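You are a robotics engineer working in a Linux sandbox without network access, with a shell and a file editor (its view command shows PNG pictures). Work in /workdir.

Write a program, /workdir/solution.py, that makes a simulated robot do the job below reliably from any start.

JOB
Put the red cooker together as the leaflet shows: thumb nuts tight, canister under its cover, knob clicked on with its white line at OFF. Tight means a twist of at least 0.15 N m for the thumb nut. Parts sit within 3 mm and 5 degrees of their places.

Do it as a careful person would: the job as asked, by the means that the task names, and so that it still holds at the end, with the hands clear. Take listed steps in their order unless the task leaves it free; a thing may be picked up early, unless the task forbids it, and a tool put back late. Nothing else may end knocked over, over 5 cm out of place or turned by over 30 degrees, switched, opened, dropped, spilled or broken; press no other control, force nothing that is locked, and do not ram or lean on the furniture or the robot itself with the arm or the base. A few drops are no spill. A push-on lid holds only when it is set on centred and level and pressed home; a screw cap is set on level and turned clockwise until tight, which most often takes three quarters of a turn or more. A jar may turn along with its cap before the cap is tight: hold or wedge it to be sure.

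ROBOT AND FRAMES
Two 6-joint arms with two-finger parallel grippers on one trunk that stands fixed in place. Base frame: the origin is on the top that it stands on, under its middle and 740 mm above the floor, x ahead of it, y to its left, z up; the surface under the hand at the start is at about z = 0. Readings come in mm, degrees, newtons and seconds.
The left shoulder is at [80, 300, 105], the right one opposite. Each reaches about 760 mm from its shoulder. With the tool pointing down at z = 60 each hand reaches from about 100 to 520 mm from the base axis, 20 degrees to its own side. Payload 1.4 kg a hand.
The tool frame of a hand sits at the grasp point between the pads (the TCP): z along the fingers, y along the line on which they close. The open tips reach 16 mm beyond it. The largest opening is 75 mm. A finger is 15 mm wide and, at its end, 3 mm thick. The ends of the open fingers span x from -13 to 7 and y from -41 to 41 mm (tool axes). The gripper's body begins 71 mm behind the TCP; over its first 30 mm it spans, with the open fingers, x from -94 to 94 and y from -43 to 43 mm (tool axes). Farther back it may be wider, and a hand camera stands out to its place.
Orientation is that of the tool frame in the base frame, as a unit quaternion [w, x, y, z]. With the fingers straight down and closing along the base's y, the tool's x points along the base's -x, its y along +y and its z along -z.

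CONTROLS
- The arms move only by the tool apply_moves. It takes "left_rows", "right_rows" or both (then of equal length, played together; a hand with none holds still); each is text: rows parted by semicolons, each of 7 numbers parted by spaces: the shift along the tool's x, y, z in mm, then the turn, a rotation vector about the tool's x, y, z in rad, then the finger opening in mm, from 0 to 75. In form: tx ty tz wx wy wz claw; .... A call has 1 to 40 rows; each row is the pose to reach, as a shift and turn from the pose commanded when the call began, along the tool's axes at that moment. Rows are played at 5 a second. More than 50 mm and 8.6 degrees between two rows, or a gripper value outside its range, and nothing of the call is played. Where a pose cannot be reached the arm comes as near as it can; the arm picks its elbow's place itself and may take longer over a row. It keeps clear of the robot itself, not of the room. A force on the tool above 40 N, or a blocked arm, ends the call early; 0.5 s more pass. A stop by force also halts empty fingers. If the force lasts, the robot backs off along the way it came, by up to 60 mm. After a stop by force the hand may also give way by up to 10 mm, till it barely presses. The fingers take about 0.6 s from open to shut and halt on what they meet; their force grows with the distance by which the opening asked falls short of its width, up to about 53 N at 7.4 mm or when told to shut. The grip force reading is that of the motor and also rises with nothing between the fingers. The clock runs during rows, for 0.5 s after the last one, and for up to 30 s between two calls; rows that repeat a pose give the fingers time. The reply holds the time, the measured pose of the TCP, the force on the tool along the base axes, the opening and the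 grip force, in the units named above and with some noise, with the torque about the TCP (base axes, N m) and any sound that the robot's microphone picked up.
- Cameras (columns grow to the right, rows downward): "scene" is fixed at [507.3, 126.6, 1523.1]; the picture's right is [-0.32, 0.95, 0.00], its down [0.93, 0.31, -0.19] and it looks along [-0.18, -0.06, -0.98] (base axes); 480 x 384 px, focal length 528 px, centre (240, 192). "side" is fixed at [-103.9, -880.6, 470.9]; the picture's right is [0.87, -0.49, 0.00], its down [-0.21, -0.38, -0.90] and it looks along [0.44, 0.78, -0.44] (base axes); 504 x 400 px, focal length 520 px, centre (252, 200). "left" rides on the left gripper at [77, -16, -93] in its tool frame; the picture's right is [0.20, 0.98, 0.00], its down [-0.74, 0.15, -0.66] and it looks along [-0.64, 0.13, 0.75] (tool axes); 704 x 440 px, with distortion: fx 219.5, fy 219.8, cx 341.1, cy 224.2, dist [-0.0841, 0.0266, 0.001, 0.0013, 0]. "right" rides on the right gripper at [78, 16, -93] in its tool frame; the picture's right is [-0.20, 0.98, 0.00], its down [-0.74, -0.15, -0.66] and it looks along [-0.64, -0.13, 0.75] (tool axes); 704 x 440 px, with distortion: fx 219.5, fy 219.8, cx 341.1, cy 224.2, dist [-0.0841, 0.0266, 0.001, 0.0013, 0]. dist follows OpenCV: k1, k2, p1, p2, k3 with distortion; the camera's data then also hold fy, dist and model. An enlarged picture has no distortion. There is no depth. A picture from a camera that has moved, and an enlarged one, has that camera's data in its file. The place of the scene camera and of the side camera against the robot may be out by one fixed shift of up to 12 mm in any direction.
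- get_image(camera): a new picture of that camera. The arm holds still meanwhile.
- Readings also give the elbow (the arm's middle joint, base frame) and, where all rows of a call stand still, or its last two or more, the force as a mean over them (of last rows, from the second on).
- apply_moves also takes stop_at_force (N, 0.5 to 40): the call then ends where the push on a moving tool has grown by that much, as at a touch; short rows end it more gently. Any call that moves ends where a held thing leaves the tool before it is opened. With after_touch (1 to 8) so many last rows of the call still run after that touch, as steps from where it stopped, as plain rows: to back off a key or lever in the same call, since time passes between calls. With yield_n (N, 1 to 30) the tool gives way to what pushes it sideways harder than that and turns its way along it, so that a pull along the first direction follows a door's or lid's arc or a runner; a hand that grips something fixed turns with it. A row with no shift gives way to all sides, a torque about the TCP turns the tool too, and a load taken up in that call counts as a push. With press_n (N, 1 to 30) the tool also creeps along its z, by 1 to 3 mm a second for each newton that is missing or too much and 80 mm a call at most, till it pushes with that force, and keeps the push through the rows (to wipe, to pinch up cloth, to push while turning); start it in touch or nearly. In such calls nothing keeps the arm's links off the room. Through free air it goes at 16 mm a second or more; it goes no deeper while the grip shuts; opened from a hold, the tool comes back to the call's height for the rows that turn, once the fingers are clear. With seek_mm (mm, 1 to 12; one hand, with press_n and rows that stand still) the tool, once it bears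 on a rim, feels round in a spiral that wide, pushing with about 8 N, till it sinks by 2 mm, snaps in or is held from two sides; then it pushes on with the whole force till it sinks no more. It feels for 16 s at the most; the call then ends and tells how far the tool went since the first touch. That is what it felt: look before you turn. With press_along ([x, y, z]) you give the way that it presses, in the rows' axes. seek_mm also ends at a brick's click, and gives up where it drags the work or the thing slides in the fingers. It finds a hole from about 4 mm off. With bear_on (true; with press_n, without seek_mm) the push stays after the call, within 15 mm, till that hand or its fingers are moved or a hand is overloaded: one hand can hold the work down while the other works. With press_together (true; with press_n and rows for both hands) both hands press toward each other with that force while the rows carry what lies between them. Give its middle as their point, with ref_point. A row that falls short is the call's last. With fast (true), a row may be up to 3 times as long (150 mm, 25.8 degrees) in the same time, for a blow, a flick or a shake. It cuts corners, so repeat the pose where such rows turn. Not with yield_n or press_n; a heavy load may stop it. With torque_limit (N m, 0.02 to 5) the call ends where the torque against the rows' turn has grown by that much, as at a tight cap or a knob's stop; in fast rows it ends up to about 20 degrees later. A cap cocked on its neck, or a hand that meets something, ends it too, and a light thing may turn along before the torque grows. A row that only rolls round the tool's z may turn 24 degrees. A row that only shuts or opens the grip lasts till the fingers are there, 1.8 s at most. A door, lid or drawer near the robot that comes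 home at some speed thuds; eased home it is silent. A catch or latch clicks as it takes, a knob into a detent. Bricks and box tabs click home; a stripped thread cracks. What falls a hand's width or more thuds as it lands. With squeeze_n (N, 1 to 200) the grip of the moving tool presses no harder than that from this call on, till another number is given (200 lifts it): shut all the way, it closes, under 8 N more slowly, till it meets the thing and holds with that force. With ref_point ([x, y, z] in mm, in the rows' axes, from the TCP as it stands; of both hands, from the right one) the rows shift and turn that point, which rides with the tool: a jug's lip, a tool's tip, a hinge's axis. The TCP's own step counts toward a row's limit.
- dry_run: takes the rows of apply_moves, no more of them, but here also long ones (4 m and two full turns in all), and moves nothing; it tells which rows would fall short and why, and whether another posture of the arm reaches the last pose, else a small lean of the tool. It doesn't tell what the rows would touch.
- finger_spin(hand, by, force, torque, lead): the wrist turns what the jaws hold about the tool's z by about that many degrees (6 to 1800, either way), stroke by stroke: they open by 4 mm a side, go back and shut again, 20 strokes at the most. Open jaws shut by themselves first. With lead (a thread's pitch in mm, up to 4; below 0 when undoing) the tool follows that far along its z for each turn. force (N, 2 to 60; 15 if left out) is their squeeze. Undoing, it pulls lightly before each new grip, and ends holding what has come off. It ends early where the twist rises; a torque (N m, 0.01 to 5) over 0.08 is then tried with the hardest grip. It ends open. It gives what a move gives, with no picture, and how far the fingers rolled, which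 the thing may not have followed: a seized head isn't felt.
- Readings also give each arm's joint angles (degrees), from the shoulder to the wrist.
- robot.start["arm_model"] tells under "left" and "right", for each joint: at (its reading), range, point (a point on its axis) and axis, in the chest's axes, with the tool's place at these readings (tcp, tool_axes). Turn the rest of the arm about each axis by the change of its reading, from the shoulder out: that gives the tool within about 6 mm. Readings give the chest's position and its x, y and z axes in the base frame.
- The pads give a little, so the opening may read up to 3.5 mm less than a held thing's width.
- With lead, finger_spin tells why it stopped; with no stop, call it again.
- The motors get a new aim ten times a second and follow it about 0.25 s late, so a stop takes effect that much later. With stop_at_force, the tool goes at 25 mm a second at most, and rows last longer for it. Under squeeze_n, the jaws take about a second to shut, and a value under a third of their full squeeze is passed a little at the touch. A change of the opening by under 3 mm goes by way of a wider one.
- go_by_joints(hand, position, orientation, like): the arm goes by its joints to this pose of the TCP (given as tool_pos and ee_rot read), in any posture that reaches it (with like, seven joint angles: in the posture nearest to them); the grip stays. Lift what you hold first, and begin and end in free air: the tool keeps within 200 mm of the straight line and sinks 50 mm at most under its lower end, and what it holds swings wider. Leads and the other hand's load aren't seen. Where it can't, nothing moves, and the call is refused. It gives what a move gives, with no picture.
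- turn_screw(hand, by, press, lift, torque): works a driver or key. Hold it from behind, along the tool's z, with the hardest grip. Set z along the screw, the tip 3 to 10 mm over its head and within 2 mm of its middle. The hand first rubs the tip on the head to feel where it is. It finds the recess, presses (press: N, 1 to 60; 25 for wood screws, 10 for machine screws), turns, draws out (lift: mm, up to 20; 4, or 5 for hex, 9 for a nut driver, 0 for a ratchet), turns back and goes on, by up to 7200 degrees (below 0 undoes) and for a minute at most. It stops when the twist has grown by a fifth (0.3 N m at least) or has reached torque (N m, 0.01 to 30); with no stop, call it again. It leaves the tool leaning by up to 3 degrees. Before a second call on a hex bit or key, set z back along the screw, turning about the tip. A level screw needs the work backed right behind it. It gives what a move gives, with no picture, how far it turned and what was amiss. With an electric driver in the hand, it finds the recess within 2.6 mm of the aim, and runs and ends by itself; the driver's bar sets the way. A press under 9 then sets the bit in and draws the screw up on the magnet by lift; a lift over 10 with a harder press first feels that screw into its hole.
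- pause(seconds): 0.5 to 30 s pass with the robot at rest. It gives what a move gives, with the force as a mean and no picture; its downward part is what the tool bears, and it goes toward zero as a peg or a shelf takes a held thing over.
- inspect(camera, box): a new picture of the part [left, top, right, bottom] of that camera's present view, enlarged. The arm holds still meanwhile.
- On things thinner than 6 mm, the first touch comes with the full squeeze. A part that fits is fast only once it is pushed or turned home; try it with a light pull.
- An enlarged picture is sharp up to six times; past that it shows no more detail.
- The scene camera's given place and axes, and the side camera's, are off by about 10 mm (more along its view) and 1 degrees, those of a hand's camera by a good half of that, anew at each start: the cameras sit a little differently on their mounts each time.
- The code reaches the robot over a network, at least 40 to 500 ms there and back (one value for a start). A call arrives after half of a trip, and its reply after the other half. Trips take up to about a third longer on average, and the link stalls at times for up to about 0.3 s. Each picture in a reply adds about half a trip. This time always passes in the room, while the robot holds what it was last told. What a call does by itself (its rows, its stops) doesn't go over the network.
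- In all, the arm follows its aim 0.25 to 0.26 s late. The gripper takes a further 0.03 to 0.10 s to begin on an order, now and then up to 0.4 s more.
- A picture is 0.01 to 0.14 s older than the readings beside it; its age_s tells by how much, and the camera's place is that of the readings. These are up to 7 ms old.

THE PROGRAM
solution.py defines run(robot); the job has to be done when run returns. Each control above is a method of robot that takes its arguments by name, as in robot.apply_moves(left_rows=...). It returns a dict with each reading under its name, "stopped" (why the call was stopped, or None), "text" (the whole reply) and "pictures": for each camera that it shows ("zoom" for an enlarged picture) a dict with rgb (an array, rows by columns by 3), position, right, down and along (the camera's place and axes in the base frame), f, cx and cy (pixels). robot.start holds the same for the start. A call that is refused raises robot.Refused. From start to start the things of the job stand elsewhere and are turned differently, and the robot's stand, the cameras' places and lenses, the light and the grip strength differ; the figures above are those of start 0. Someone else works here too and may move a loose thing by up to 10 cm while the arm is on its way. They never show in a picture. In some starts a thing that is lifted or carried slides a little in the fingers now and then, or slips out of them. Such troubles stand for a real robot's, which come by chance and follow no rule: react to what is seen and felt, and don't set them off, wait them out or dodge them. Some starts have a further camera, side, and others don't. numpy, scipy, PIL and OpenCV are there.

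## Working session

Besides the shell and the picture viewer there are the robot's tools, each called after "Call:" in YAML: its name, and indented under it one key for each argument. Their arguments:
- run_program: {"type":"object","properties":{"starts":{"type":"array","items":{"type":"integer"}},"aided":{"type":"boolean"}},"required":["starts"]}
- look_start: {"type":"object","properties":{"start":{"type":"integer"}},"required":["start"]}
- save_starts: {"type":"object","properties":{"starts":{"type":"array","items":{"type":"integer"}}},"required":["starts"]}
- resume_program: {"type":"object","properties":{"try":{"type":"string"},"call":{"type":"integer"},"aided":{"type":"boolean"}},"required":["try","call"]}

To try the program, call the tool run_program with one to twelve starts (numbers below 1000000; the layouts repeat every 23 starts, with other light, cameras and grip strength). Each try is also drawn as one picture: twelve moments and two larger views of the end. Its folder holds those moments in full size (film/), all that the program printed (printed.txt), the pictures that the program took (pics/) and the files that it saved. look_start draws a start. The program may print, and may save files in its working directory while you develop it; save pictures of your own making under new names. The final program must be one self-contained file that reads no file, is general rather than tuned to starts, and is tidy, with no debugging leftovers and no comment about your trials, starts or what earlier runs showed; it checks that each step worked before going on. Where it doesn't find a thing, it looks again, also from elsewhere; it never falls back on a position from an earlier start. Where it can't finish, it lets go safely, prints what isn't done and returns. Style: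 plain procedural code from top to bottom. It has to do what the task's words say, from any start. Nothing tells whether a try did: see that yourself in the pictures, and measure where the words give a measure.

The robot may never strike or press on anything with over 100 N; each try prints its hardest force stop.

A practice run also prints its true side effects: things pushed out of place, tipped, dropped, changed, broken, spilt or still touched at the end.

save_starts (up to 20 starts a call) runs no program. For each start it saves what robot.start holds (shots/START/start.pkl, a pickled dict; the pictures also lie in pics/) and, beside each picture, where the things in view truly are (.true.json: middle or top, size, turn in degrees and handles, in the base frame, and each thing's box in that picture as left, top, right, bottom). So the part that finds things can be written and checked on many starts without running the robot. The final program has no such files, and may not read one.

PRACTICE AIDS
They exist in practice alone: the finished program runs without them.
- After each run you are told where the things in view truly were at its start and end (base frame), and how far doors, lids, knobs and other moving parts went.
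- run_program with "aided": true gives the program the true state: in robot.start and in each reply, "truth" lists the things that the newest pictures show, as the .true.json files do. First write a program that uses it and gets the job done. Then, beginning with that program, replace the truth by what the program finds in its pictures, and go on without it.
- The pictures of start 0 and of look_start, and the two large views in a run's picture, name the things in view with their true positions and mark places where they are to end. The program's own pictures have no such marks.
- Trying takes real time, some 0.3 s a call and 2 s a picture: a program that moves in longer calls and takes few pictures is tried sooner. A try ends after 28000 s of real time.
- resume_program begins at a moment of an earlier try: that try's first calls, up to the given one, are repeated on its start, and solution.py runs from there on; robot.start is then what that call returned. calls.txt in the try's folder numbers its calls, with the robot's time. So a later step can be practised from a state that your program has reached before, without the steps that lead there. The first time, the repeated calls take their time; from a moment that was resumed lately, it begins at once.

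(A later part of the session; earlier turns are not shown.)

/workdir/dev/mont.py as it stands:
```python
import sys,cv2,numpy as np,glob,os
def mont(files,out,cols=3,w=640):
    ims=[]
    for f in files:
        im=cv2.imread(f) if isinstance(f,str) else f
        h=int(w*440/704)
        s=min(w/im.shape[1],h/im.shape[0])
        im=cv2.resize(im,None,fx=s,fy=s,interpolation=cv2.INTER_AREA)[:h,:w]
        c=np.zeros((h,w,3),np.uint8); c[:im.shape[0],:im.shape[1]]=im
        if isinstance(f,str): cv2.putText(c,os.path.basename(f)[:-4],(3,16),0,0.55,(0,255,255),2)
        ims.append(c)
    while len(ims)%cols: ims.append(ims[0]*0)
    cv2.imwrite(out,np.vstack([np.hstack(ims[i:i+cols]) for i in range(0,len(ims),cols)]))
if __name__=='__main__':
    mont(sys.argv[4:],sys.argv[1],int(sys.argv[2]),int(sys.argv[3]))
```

```bash
cd /workdir; cat src/j_job.py
```

```text
# ---------------------------------------------------------------- close looks

def level(T, kind):
    """The pose set upright about the part's middle."""
    return shift(*carry(T, kind.middle)) @ turn(2, yaw_of(T)) @ shift(*-kind.middle)


def unrolled(T):
    """A canister's pose, rolled about its axis until its z points up as far as it can."""
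    return T @ turn(1, np.degrees(np.arctan2(T[2, 0], T[2, 2])))


def look_at(arm, thing, reach):
    """Find a thing's pose with a hand's camera, within reach mm of where it is thought to be."""
    kind, centre = thing.kind, shift(*thing.kind.middle)
    view = snap(arm, carry(thing.T, kind.corners), reach + 4)
    swings = [EYE]
    if reach > 6:
        swings += [shift(z=7), shift(z=-7), *[turn(2, b) @ turn(0, 16) @ turn(2, -b) for b in range(0, 360, 60)]]
        swings += [turn(2, a) for a in (-8, -3, 3, 8) if kind.period != ROUND]
        swings += [D @ turn(2, 180) for D in swings if kind.period == 360]
    guesses = [thing.T @ centre @ D @ inv(centre) for D in swings]
    m, behind = showing(kind, thing.T), [t for t in (cell.cooker, *mounted()) if t is not thing]
    fit = sight(view, m, guesses, reach, stiffness(reach, 8), behind, keep=len(guesses) // 3 + 2)
    if kind is CANISTER:
        fit.T = unrolled(fit.T)
    if tilt_of(fit.T) < 25:
        upright = sight(view, m, [level(fit.T, kind)], 2, stiffness(5, (0.7, 0.7, 5)), behind, keep=1)
        fit = upright if upright.score > fit.score - 0.05 else fit
    if fit.score < 0.38:
        raise Setback(f'the {kind.name} is not where it was')
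    thing.T = by_holes(view, fit.T, behind) if kind is PAN and reach > 6 else fit.T


def holds(arm):
    return max(arm.width - 5, 1.2) < finger_gap(arm) < arm.width + 3


def look_in_hand(arm, also=np.zeros((0, 3))):
    """Find how the held thing lies in the fingers. Gives the picture, which also takes in the further points."""
    kind, pads, behind = arm.held.kind, tool(arm) @ shift(z=9.5), [cell.cooker, *mounted()]
    if not holds(arm):
        raise Setback(f'the {kind.name} is not in the fingers')
    view = snap(arm, np.r_[carry(tool(arm) @ arm.grip, kind.corners), also], 8)
    guesses = [pads @ turn(1, a) @ shift(z=-9.5) @ arm.grip for a in (0, -5, 5, -12, 12)]
    slid = sight(view, kind.shape, guesses, 8, stiffness(4, 4), behind)
    kept = sight(view, kind.shape, [tool(arm) @ arm.first_grip], 1, stiffness(0.6, 0.5), behind, keep=0)
    fit = slid if slid.score > kept.score + 0.05 else kept
    if fit.score < 0.25:
        raise Setback(f'the {kind.name} does not lie in the fingers as it should')
    if kind is CANISTER:
        fit.T = guesses[0] @ unrolled(inv(guesses[0]) @ fit.T)
    arm.grip = inv(tool(arm)) @ fit.T
    if fit is slid:
        arm.first_grip = arm.grip
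    return view


def in_pan(points):
    return abs(points[..., :2]).max(-1) < 106


def look_at_cooker(arm, seat, reach, screen):
    """Find the cooker's pose as this arm has it in its present posture, past the thing that screens the seat."""
    m = assembly()
    if mounted():
        m = portion(m, lambda points: in_pan(points) == in_pan(seat[:3, 3]))
    view = snap(arm, carry(cell.cooker.T, m.points), 5)
    depth = 1.5 if screen.kind is PAN else reach / 2
    guesses = [cell.cooker.T @ seat @ shift(z=h) for h in (0, -depth, depth)]
    fit = sight(view, moved(m, inv(seat)), guesses, reach, stiffness((reach, reach, depth), (0.5, 0.5, 1)), [screen])
    if fit.score < 0.25:
        raise Setback('the cooker is not where it was')
    set_cooker(fit.T @ inv(seat))


def look_at_seat(arm, seat, reach):
    """Find the held thing and the cooker, and then, close up, the very feature that is to take the thing."""
    thing, kind = arm.held, arm.held.kind
    look_at_cooker(arm, seat, reach, thing)
    view = look_in_hand(arm, carry(cell.cooker.T @ seat, kind.corners))
    if kind.radius < 50:
        guide = next(t for t in (cell.cooker, *mounted()) if t.kind is kind.guide)
        m = moved(guide.kind.shape, inv(cell.cooker.T @ seat) @ guide.T)
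        m = portion(m, lambda points: norm(points[:, :2]) < kind.radius)
        fit = sight(view, m, [cell.cooker.T @ seat], 1, stiffness((1.2, 1.2, 0.05), 0.02),
                    [t for t in (thing, *mounted()) if t is not guide], keep=0)
        set_cooker(fit.T @ inv(seat))


def off_seat(kind, T, seat):
    """How far a part at pose T is from its seat: sideways, upward at its highest corner, and in degrees."""
    D = inv(cell.cooker.T @ seat) @ T
    twist = 0 if kind.period == ROUND else wrap(yaw_of(D), kind.period)
    D = unrolled(D) if kind is CANISTER else D
    return np.array([norm((carry(D, kind.middle) - kind.middle)[:2]), (carry(D, kind.corners) - kind.corners)[:, 2].max(),
                     np.hypot(twist, tilt_of(D))])


# ---------------------------------------------------------------- picking up and putting down

def sink(arm, goal, step, push, steer=False):
    """Lower the tool onto a pose in steps, until it is there or lags by push mm. Gives the height that is left."""
    height = left = tool(arm)[2, 3] - goal[2, 3]
    while left > 0.6 and left - height < push:
        height = max(height - step, min(height - 2, 0))
        miss = glide(arm, shift(z=height) @ goal, 4)
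        left = height - miss[2]
        if steer and miss[2] > -2:
            make_up(arm, miss * [0.7, 0.7, 0])
    return left


def rise(arm, height):
    """Go straight up, as far as the joints allow."""
    start = tool(arm)
    follow(arm, [above(arm, start, h) for h in np.linspace(0, height, int(height / 5) + 2)[1:]], 10)


def pick(plan):
    arm, thing, kind = plan.arm, plan.thing, plan.thing.kind
    depth = carry(thing.T, kind.corners)[:, 2].max() - carry(thing.T @ plan.grip, [0, 0, 16])[2]
    settle(arm, pose_at(arm, above(arm, thing.T @ plan.grip, min(depth, 20) + 8)))
    look_at(arm, thing, 5)
    if sink(arm, thing.T @ plan.grip, 8, 4, steer=True) > 5:
        raise Setback(f'the fingers do not get round the {kind.name}')
    set_gap(arm, 0, squeeze_n=200)
    grip = inv(tool(arm)) @ thing.T
    pinch = grip @ plan.grip
    squared = shift(pinch[0, 3], 0, pinch[2, 3]) @ swing(pinch[:3, 1], EYE[1, :3]) @ shift(*-pinch[:3, 3]) @ grip
    arm.held, arm.width, arm.grip, arm.first_grip, thing.place = thing, plan.width, squared, squared, None
    if not holds(arm):
        raise Setback(f'the fingers missed the {kind.name}')
    rise(arm, lift_of(kind, thing.T) + 15)
    look_in_hand(arm)


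def best_spin(plan):
    """Which of the ways to set the held thing at the plan's end suits the hand best."""
    arm = plan.arm
    for grip in inv(arm.grip), plan.grip:
        cost, end = put_costs(arm, plan.thing, plan.end, plan.seated, (plan.tipped @ grip)[None], np.array([arm.width]))
        if cost[0] < np.inf:
            return inv(plan.end) @ end[0]
    raise Setback(f'there is no room to put the {plan.thing.kind.name} down')


def let_go(arm):
    thing = arm.held
    thing.T = tool(arm) @ arm.grip
    set_gap(arm, arm.width + thing.kind.play)
    arm.held = None


def set_down(plan):
    arm = plan.arm
    end = plan.end @ best_spin(plan) @ plan.tipped
    travel(arm, hover(arm, end @ inv(arm.grip), 34))
    look_in_hand(arm)
    goal = end @ inv(arm.grip)
    settle(arm, shift(z=16) @ goal)
    sink(arm, shift(z=-12) @ goal, 4, 3.5)
    let_go(arm)
    rise(arm, 40)


# ---------------------------------------------------------------- fitting a part

THREAD = 6.3
TIGHT = 0.24
NUDGES = [(0, 0), (0, 0), (-1.2, 0), (1.2, 0), (0, 1.2), (0, -1.2), (-2.4, 0), (2.4, 0)]


def engage(arm, seat):
    """Lower the held thing into its seat. Where it stays on the rim, lift it and try again a little aside."""
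    thing, kind = arm.held, arm.held.kind
    rest = THREAD if kind is NUT or kind is KNOB else 0

    def goal(height):
        return shift(z=height) @ cell.cooker.T @ seat @ inv(arm.grip)

    travel(arm, hover(arm, goal(0), 50 if kind is PAN else kind.peek + 16))
    look_at_seat(arm, seat, 10)
    for along, across in NUDGES:
        settle(arm, pose_at(arm, above(arm, goal(0), kind.peek)))
        look_at_seat(arm, seat, 3)
        nudge = shift(*carry(turn(2, yaw_of(tool(arm) @ turn(1, 180))), [along, across, 0]))
        swoop(arm, nudge @ goal(kind.entry + 2.5), 0.45 if kind.radius < 50 else 0.7)
        sink(arm, nudge @ goal(rest - 2), 6, 3.5)
        look_at_cooker(arm, seat, 4, thing)
        look_in_hand(arm)
        if (off_seat(kind, tool(arm) @ arm.grip, seat) < [5, rest + 0.55 * (kind.entry - rest), 6]).all():
            return
        rise(arm, kind.peek - 4)
    raise Setback(f'the {kind.name} does not go into its place')


def twist_on(arm):
    """The torque with which the work holds against a clockwise turn."""
    return cell.reply[arm.name + '_moment'][2]


def stroke_range(arm, nut, seat, grip):
    """The angles about the stud, from the first to the last, through which the hand can turn a nut."""
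    packed = obstacles(without=[nut])

    def fits(a):
        T = cell.cooker.T @ seat @ turn(2, a) @ grip
        return strain(arm, T, 8) + crowding(arm, T, 26 + NUT.play, packed) < 7

    first = last = 0
    for _ in range(10):
        last -= 15 * (first - last < 150 and fits(last - 15))
        first += 15 * (first - last < 150 and fits(first + 15))
    return first, min(last, first - 30)


def screw(arm, seat, grip):
    """Run the held nut down its stud, stroke by stroke with a light grip, and tighten it with a hard one."""
    nut, upright = arm.held, cell.cooker.T @ seat
    first, last = stroke_range(arm, nut, seat, grip)
    centres = {a: (tool(arm) @ arm.grip)[:3, 3] for a in (first, last)}

    def pose(a):
        centre = centres[last] + (centres[first] - centres[last]) * (a - last) / (first - last)
        return shift(*centre - upright[:3, 3]) @ upright @ turn(2, a)

    def sweep(a, b, gap, wait, hold=grip, **options):
        arm.gap = gap
        way = [pose(c) @ hold for c in [a] * wait + list(np.linspace(a, b, int(abs(b - a) / 15.1) + 2)[1:]) + [b]]
        if not follow(arm, joints_at(arm, np.array(way)), 60, fast=True, **options):
            raise Setback(f'the {arm.name} arm was held up')
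        return way[-1][:3, 3] - tool(arm)[:3, 3]

    def find_centre(a):
        nut.T = pose(a)
        look_at(arm, nut, 6)
        centres[a] = middle_of(nut) - NUT.middle

    sweep(0, last, 0, 0, inv(arm.grip))
    let_go(arm)
    idle, wide = [0.08], arm.gap
    for stroke in range(int(360 * (THREAD + 3) / (first - last)) + 4):
        if stroke % 4 == 0:
            set_gap(arm, wide)
            find_centre(last)
        miss = sweep(last, first, wide, 3)
        make_up(arm, 0.8 * miss)
        if stroke % 4 == 0:
            find_centre(first)
        if stroke % 4 == 0 or norm(miss) > 2:
            sweep(first, first, wide, 0)
        sweep(first, first - 2.5, 0, 3, squeeze_n=200)
        a, twists = first - 2.5, [twist_on(arm) - np.median(idle)]
        while 0.08 < twists[-1] < TIGHT and len(twists) < 14:
            sweep(a, a - 1.2, 0, 0)
            a -= 1.2
            twists.append(twist_on(arm) - np.median(idle))
        if twists[-1] >= TIGHT or (len(twists) == 14 and np.median(twists[7:]) > 0.18):
            set_gap(arm, wide)
            return
        idle.append(min(twist_on(arm), 0.16))
        sweep(a, last, 0, 0, squeeze_n=18)
    raise Setback('the thumb nut does not come tight')


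def click_on(arm):
    """Press the held knob down its spindle until it clicks."""
    start = tool(arm)
    for depth in range(3, 31, 3):
        if not follow(arm, straight(arm, shift(z=-depth) @ start, 3), 3) or 'click' in cell.reply['text']:
            break
        print('press', depth, tool(arm)[:3, 3] - start[:3, 3], cell.reply[arm.name + '_force'])
    glide(arm, tool(arm))


def insert(plan):
    """Fit the held thing, let go of it and see that it sits as it should."""
    arm, thing, kind = plan.arm, plan.thing, plan.thing.kind
    seat = plan.seat @ best_spin(plan)
    engage(arm, seat)
    if kind is KNOB:
        click_on(arm)
    if kind is NUT:
        screw(arm, seat, plan.grip)
    else:
        let_go(arm)
    rise(arm, 45 if kind is CANISTER else 28)
    thing.T = cell.cooker.T @ seat
    look_at_cooker(arm, seat, 5, thing)
    thing.T = cell.cooker.T @ seat
    look_at(arm, thing, 5)
    if (off_seat(kind, thing.T, seat) > [3 + kind.radius / 100, min(0.6 * kind.entry, 2 + kind.radius / 20), 4]).any():
        raise Setback(f'the {kind.name} does not sit in its place')
    thing.place = seat


def move_part(kind, seats):
    """Take one part to its seat, or to a better place on the way there."""
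    set_cooker(shift(*cell.cooker.T[:2, 3]) @ turn(2, yaw_of(cell.cooker.T)))
    if not loose(kind):
        raise Setback(f'no {kind.name} is to be seen')
    plan = plan_step(kind, seats)
    if plan.cost == np.inf:
        raise Setback(f'no hand can bring the {kind.name} to its place')
    arm, thing = plan.arm, plan.thing
    thing.T = plan.start
    park(other(arm))
    arm.gap = wide_gap(plan.width)
    travel(arm, hover(arm, thing.T @ plan.grip, 55))
    look_at(arm, thing, 20)
    if norm((thing.T - plan.start)[:3, 3]) < 12 and angle_of(inv(thing.T) @ plan.start) < 8:
        pick(plan)
        insert(plan) if plan.seated else set_down(plan)


def stow(arm):
    """Set down what a hand still holds, on the free spot that suits it best."""
    thing, grips = arm.held, inv(arm.grip)[None]
    spots = sorted(free_spots(thing), key=lambda T: grip_costs(arm, thing.kind, T, grips, 15)[0][0])[:20]
    costs = [put_costs(arm, thing, T, False, grips, np.array([arm.width]))[0][0] for T in [thing.T, *spots]]
    end = [thing.T, *spots][np.argmin(costs)]
    set_down(Record(arm=arm, thing=thing, end=end, tipped=EYE, grip=grips[0], seated=False))


def clear_hands():
    """Empty both hands and lift them clear."""
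    ask('pause', seconds=1)
    for arm in cell.arms:
        if arm.held and holds(arm):
            rise(arm, 30)
            stow(arm)
        elif tool(arm)[2, 2] < -0.4:
            arm.held = None
            set_gap(arm, max(arm.gap, finger_gap(arm) + 8))
            rise(arm, 40)


def do_step(kind, seats):
    """Fill the seats. After a setback, clear the hands and look for the loose parts anew."""
    upset = False
    for _ in range(5 * len(seats) + 6):
        try:
            if upset:
                clear_hands()
            if upset or missing(kind):
                survey()
            upset = False
            move_part(kind, seats)
        except Setback as setback:
            print(f'Setback: {setback}.')
            upset = True
            for arm in cell.arms:
                arm.failures.append(tool(arm))
        if all(holder_of(kind, seat) for seat in seats):
            return True
    return False


def wake(robot):
    cell.robot, cell.lenses = robot, robot.start['pictures']
    cell.arms = [make_arm('left', 1), make_arm('right', -1)]
    cell.things, cell.fixtures, cell.cooker, cell.bare = [], [], None, np.zeros(PLAN.shape[:2], bool)
    cell.scene = cell.given_scene = make_view(cell.lenses['scene']).T
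    take_readings(robot.start)
    for arm in cell.arms:
        arm.mount = arm.seen_mount = arm.given_mount = inv(read_pose(robot.start, arm)) @ make_view(cell.lenses[arm.name]).T
        start_afresh(arm)


def get_ready():
    """Find the cooker and the parts, and calibrate the cameras and arms against the cooker."""
    find_cooker()
    for arm in cell.arms:
        park(arm)
    view = snap(None, carry(cell.cooker.T, COOKER.corners), 30)
    sightings = [(view, sight(view, COOKER.shape, [cell.cooker.T], 8, stiffness(25, 1.5)))]
    for arm in cell.arms[::-1]:
        park(other(arm))
        sightings = calibrate(arm, sightings)
    survey()


def run(robot):
    wake(robot)
    todo = list(STEPS)
    try:
        get_ready()
        while todo and do_step(*todo[0]):
            todo.pop(0)
        if todo:
            clear_hands()
        for arm in cell.arms:
            park(arm)
    except Setback as setback:
        print(f'Stopped: {setback}.')
    print('Not fitted: ' + ', '.join(kind.name for kind, _ in todo) + '.' if todo else 'The cooker is put together.')
```

```bash
cd /workdir; ls; ls runs | tail -20; cat dev/dv.py dev/s1.py dev/sm.sh dev/rg.sh dev/ov.py; nproc; ls shots/0
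```

```text
build.sh
dev
pics
runs
shots
solution.py
src
start0
tmp
015_start0
016_start0
017_start0
018_start0
018_start1
018_start3
018_start6
019_start1
020_start0
020_start1
020_start12
020_start13
020_start2
020_start20
020_start3
020_start5
020_start6
020_start7
020_start8
020_start9
import pickle,glob,sys,os
os.environ.setdefault('OPENBLAS_NUM_THREADS','1')
for _f in sorted(glob.glob('/workdir/src/[a-y]_*.py')): exec(compile(open(_f).read(),_f,'exec'))
from mont import mont
np.set_printoptions(precision=2,suppress=True,linewidth=200)
def draw(view,m,T,blockers=(),im=None,col=(0,255,0),s=2):
    if im is None: im=cv2.resize((255*(view.rgb[...,::-1]/255.)**0.7).astype(np.uint8),None,fx=s,fy=s,interpolation=cv2.INTER_CUBIC)
    e=visible_edges(view,m,T,blockers)
    for p in e.pixels: cv2.circle(im,tuple(np.round(((p+.5)*s-.5)*4).astype(int).tolist()),5,col,-1,cv2.LINE_AA,2)
    return im
def load(run): return pickle.load(open(f'/workdir/runs/{run}/log.pkl','rb'))
def truth_pose(L,name,k=0):
    t=[t for t in L[0][2]['truth'] if t['name']==name][k]
    return shift(*t['centre'][:2],t['centre'][2]-t['size'][2]/2 if name!='red cooker' else 0)@turn(2,t['yaw'])
def zooms(L):
    out=[];last=None
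    for i,(n,k,r) in enumerate(L):
        if 'left_tool_pos' in r: last=r
        if n=='inspect':
            v=make_view(r['pictures']['zoom']); v.cam=k['camera']; v.r=last; v.i=i; v.box=k['box']; out.append(v)
    return out
def toolpose(r,h):
    q=r[h+'_ee_rot']; T=shift(*r[h+'_tool_pos']); T[:3,:3]=Rotation.from_quat([*q[1:],q[0]]).as_matrix(); return T
def ortho(view,T,x0,x1,y0,y1,z,s=4,grid=10):
    X,Y=np.meshgrid(np.arange(x0,x1,1/s),np.arange(y1,y0,-1/s))
    px=project(view,carry(T,np.stack([X,Y,X*0+z],-1))).astype(np.float32)
    im=cv2.remap((255*(view.rgb[...,::-1]/255.)**0.7).astype(np.uint8),px,None,cv2.INTER_CUBIC); o=im.copy()
    for x in range(int(np.ceil(x0/grid))*grid,int(x1),grid):
        u=int((x-x0)*s); cv2.line(o,(u,0),(u,9999),(255,255,0),1)
    for y in range(int(np.ceil(y0/grid))*grid,int(y1),grid):
        v=int((y1-y)*s); cv2.line(o,(0,v),(9999,v),(255,255,0),1)
    im=cv2.addWeighted(im,.75,o,.25,0)
    for x in range(int(np.ceil(x0/grid/2))*grid*2,int(x1),grid*2): cv2.putText(im,str(x),(int((x-x0)*s)-8,12),0,.4,(0,255,255),1)
    for y in range(int(np.ceil(y0/grid/2))*grid*2,int(y1),grid*2): cv2.putText(im,str(y),(0,int((y1-y)*s)+4),0,.4,(0,255,255),1)
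    return im

def rviews(run):
    """views of a run made with the harness, by call number"""
    run=glob.glob(f'/workdir/runs/{run}')[0]; L=pickle.load(open(run+'/log.pkl','rb'))
    Z=sorted(glob.glob(run+'/pics/*zoom.png'),key=lambda s:int(s.split('/')[-1].split('_')[0])); C=[e[0] for e in L if e[1]=='inspect' and 'refused' not in e[3]]; Z=dict(zip(C,Z[-len(C):]))
    out={}; last=None
    for e in L:
        if 'left_tool_pos' in e[3]: last=e[3]
        if e[1]=='inspect' and e[0] in Z:
            v=make_view(dict(e[3]['pictures']['zoom'],rgb=cv2.imread(Z[e[0]])[...,::-1])); v.cam=e[2]['camera']; v.r=last; v.state=e[4]; v.n=e[0]; v.given=v.T; v.who=[x[2] for x in L if x[0]==e[0] and x[1]=='fit']; out[e[0]]=v
    return L,out
class Upk(pickle.Unpickler):
    def persistent_load(self,i): return next((k for k in globals().values() if isinstance(k,Record) and getattr(k,'name',0)==i and hasattr(k,'paint')),None)
def restore(run,n=None):
    run=glob.glob(f'/workdir/runs/{run}')[0]; fs=sorted(glob.glob(run+'/ck*.pkl')); fs=[f for f in fs if n is None or int(f[-8:-4])<=n] or fs[:1]
    vars(cell).update(Upk(open(fs[-1],'rb')).load())
def dress(v):
    arm=v.arm=next((a for a in cell.arms if a.name==v.cam),None); v.screens=[]; cell.reply=v.r
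    if arm:
        arm.read=v.read=joints_for(arm.side,v.given@inv(arm.given_mount)); v.screens=hulls_at(finger_hulls(finger_gap(arm)),inv(arm.mount))
    v.T=eye_of(arm); return v
def tw(T): return to_twist(T)*[1,1,1,57.3,57.3,57.3]

def mosaic(run):
    """the 25 scene tiles of a run as one view (cached)"""
    run=os.path.basename(glob.glob(f'/workdir/runs/{run}')[0]); f=f'/workdir/tmp/mos_{run}.pkl'
    if os.path.exists(f): return pickle.load(open(f,'rb'))
    L=pickle.load(open(f'/workdir/runs/{run}/log.pkl','rb')); lens=L[0][3]['pictures']['scene']
    Z=sorted(glob.glob(f'/workdir/runs/{run}/pics/*zoom.png'),key=lambda s:int(s.split('/')[-1].split('_')[0]))
    im=np.zeros((1843,2304,3),np.uint8)
    I=[e for e in L if e[1]=='inspect']; k0=[e[2]['box'] for e in I].index([0,0,100,80])
    for z,e in list(zip(Z,I))[k0:k0+25]:
        p=e[3]['pictures']['zoom']; s=4.8*lens['f']/p['f']
        M=np.array([[s,0,lens['cx']*4.8-.5-s*(p['cx']-.5)],[0,s,lens['cy']*4.8-.5-s*(p['cy']-.5)]])
        cv2.warpAffine(cv2.imread(z)[...,::-1].copy(),M,(2304,1843),im,cv2.INTER_NEAREST,cv2.BORDER_TRANSPARENT)
    out=dict(lens,rgb=im,f=4.8*lens['f'],cx=4.8*lens['cx'],cy=4.8*lens['cy']),L[0][3],[e[3] for e in L if e[0]<I[k0][0] and 'left_tool_pos' in e[3]][-1]
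    pickle.dump(out,open(f,'wb')); return out
from dv import *
import time
KN = {'red cooker': COOKER, 'drip pan': PAN, 'thumb nut': NUT, 'burner base': BASE, 'flame ring': RING, 'burner cap': CAP, 'pot prong': PRONG, 'control knob': KNOB, 'blue gas canister': CANISTER, 'canister cover': COVER}
class Fake:
    Refused=KeyError
    def __init__(s,run):
        s.p,st,s.parked=mosaic(run); s.start=dict(st,pictures={c:dict(p,rgb=np.zeros((384,480,3) if c=='scene' else (440,704,3))) for c,p in st['pictures'].items()}); s.n=0
    def inspect(s,camera,box):
        s.n+=1; p=s.p; l,t,r,b=[int(round(v*4.8)) for v in box]; k=480/(r-l); im=cv2.resize(p['rgb'][t:b,l:r],None,fx=k,fy=k,interpolation=cv2.INTER_AREA)
        if k<.7: im=np.clip(cv2.GaussianBlur(im,(0,0),.6)+np.random.default_rng(0).normal(0,2,im.shape),0,255).astype(np.uint8)
        return dict(pictures=dict(zoom=dict(p,rgb=im,f=p['f']*k,cx=(p['cx']-l)*k,cy=(p['cy']-t)*k)))
_id=identify; LOG=[]
def identify(arm,kind,clue):
    s,T=_id(arm,kind,clue); c=carry(T,kind.middle); ts=[t for t in cell.robot.start['truth'] if KN.get(t['name']) is kind]
    t=min(ts,key=lambda t:norm((t['centre']-clue)[:2]))
    LOG.append((kind,s,norm((t['centre']-clue)[:2])<kind.radius+5,norm((c-t['centre'])[:2]),0 if kind.period==ROUND else wrap(yaw_of(T)-t['yaw'],kind.period),tilt_of(T),t['tilt'],clue)); return s,T
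import dv; dv.identify=identify
IMS=[]; SHOW=os.environ.get('SHOW','').split(',')
_cl=clues
def clues(rgb,shown,kind):
    c=_cl(rgb,shown,kind)
    if 'plan:'+kind.name.split()[-1] in SHOW:
        im=cv2.resize((np.clip(rgb*200,0,255)*(.55+.45*shown[...,None])).astype(np.uint8)[...,::-1],None,fx=2,fy=2)
        for k,p in enumerate(c[:14]): i,j=plan_index(p[None]); cv2.putText(im,str(k),(int(2*j[0]),int(2*i[0])),0,.6,(0,255,0),2)
        IMS.append(im)
    return c
dv.clues=clues
_si=sight
def sight(view,m,*a,**k):
    f=_si(view,m,*a,**k); kind=sys._getframe(1).f_locals.get('kind')
    if kind and kind.name.split()[-1] in SHOW and f.score>float(os.environ.get('MIN',.33)):
        im=draw(view,m,f.seen,view.screens); cv2.putText(im,'%.2f'%f.score,(5,40),0,1.5,(0,255,255),3); IMS.append(im)
    return f
dv.sight=sight
for run in sys.argv[1:]:
    wake(Fake(run)); take_readings(cell.robot.parked); LOG.clear(); t0=time.time()
    search(None,[COOKER])
    if cell.things:
        cell.cooker=cell.things[0]; t=[t for t in cell.robot.start['truth'] if t['name']=='red cooker'][0]
        TC=shift(*t['centre'][:2])@turn(2,t['yaw'])@shift(-46.3); cell.scene=TC@inv(cell.cooker.T)@cell.scene; cell.cooker.T=TC; cell.middle=t['centre'][1]
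        search(None,PARTS)
    print(run,'%.0fs'%(time.time()-t0),cell.robot.n,'MISSING',[k.name for k in PARTS if missing(k)])
    print('   ',' '.join('%s %.2f'%(k.name.split()[-1][:4],s)+(' d%.0f'%d if d>6 and s else '')+(' y%.0f'%y if abs(y)>5 and s else '')+(' t%.0f/%.0f'%(a,b) if max(a,b)>5 else '')+';' for k,s,ok,d,y,a,b,c in LOG if ok))
    print('    false',sum(not x[2] for x in LOG),' '.join('%s %.2f %d,%d;'%(k.name.split()[-1][:4],s,*c[:2]) for k,s,ok,d,y,a,b,c in LOG if not ok and s>.33))
if IMS: mont(IMS[:12],'../tmp/a.png',int(os.environ.get('C',3)),1920//int(os.environ.get('C',3)))
#!/bin/bash
# sm.sh run starts... : short story of each try
r=$1; shift
for s in "$@"; do echo "== $s"; grep -E "SETBACK|PLAN|END|Error|REFUSED|!!|Not fitted|put together" /workdir/runs/${r}_start$s/dev.txt | grep -v "def __init" | sed -E 's/\.[0-9]+( |\])/\1/g; s/ +/ /g; s/seated //; s/ t=[0-9]+ cpu=[0-9]+$//; s/PLAN (drip|thumb|burner|flame|pot|control|gas|canister) //' | cut -c1-130 | awk '{k=$0; sub(/^[^ ]* /,"",k); if(k!=p) print; p=k}'; done
#!/bin/bash
# rg.sh run_start from to [pattern]
awk -v a=$2 -v b=$3 'match($0,/\[[0-9]+\] /){n=substr($0,RSTART+1,RLENGTH-3)+0} n>=a && n<=b' /workdir/runs/$1/dev.txt | grep -E "${4:-.}" | sed -E 's/ sd \[.*//; s/(\.[0-9])[0-9]([] ])/\1\2/2g; s/ +/ /g; s/\[ /[/g; s/ \]/]/g' | cut -c1-${W:-170}
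import sys,pickle,cv2,glob,numpy as np
from mont import mont
# ov.py cols width run:call,call ...
ims=[]
for spec in sys.argv[3:]:
    run,calls=spec.split(':'); run=glob.glob(f'/workdir/runs/{run}')[0]
    L=pickle.load(open(run+'/log.pkl','rb'))
    for n in calls.split(','):
        plain=n.endswith('p'); n=int(n.rstrip('p'))
        Z=sorted(glob.glob(run+'/pics/*zoom.png'),key=lambda s:int(s.split('/')[-1].split('_')[0])); C=[e[0] for e in L if e[1]=='inspect' and 'refused' not in e[3]]; Z=Z[-len(C):]; f=[z for z,c in zip(Z,C) if c==n]
        if not f: print('no',n); continue
        im=cv2.resize((255*(cv2.imread(f[0])/255.)**.7).astype(np.uint8),None,fx=2,fy=2,interpolation=cv2.INTER_CUBIC)
        fits=[e for e in L if e[0]==n and e[1]=='fit']
        last={e[2]:e for e in fits}
        for e,c in zip([] if plain else last.values(),((0,255,0),(255,255,0),(0,255,255),(255,0,255))):
            for p in e[3]['px']: cv2.circle(im,tuple(np.round(((p+.5)*2-.5)*4).astype(int).tolist()),6,c,-1,cv2.LINE_AA,2)
        cv2.putText(im,'%s:%d '%(run.split('start')[-1],n)+' '.join('%s %.2f'%(e[2],e[3]['score']) for e in last.values()),(5,34),0,1.2,(0,255,255),3); ims.append(im)
mont(ims,'/workdir/tmp/a.png',int(sys.argv[1]),int(sys.argv[2]))
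2
pics
start.pkl
```

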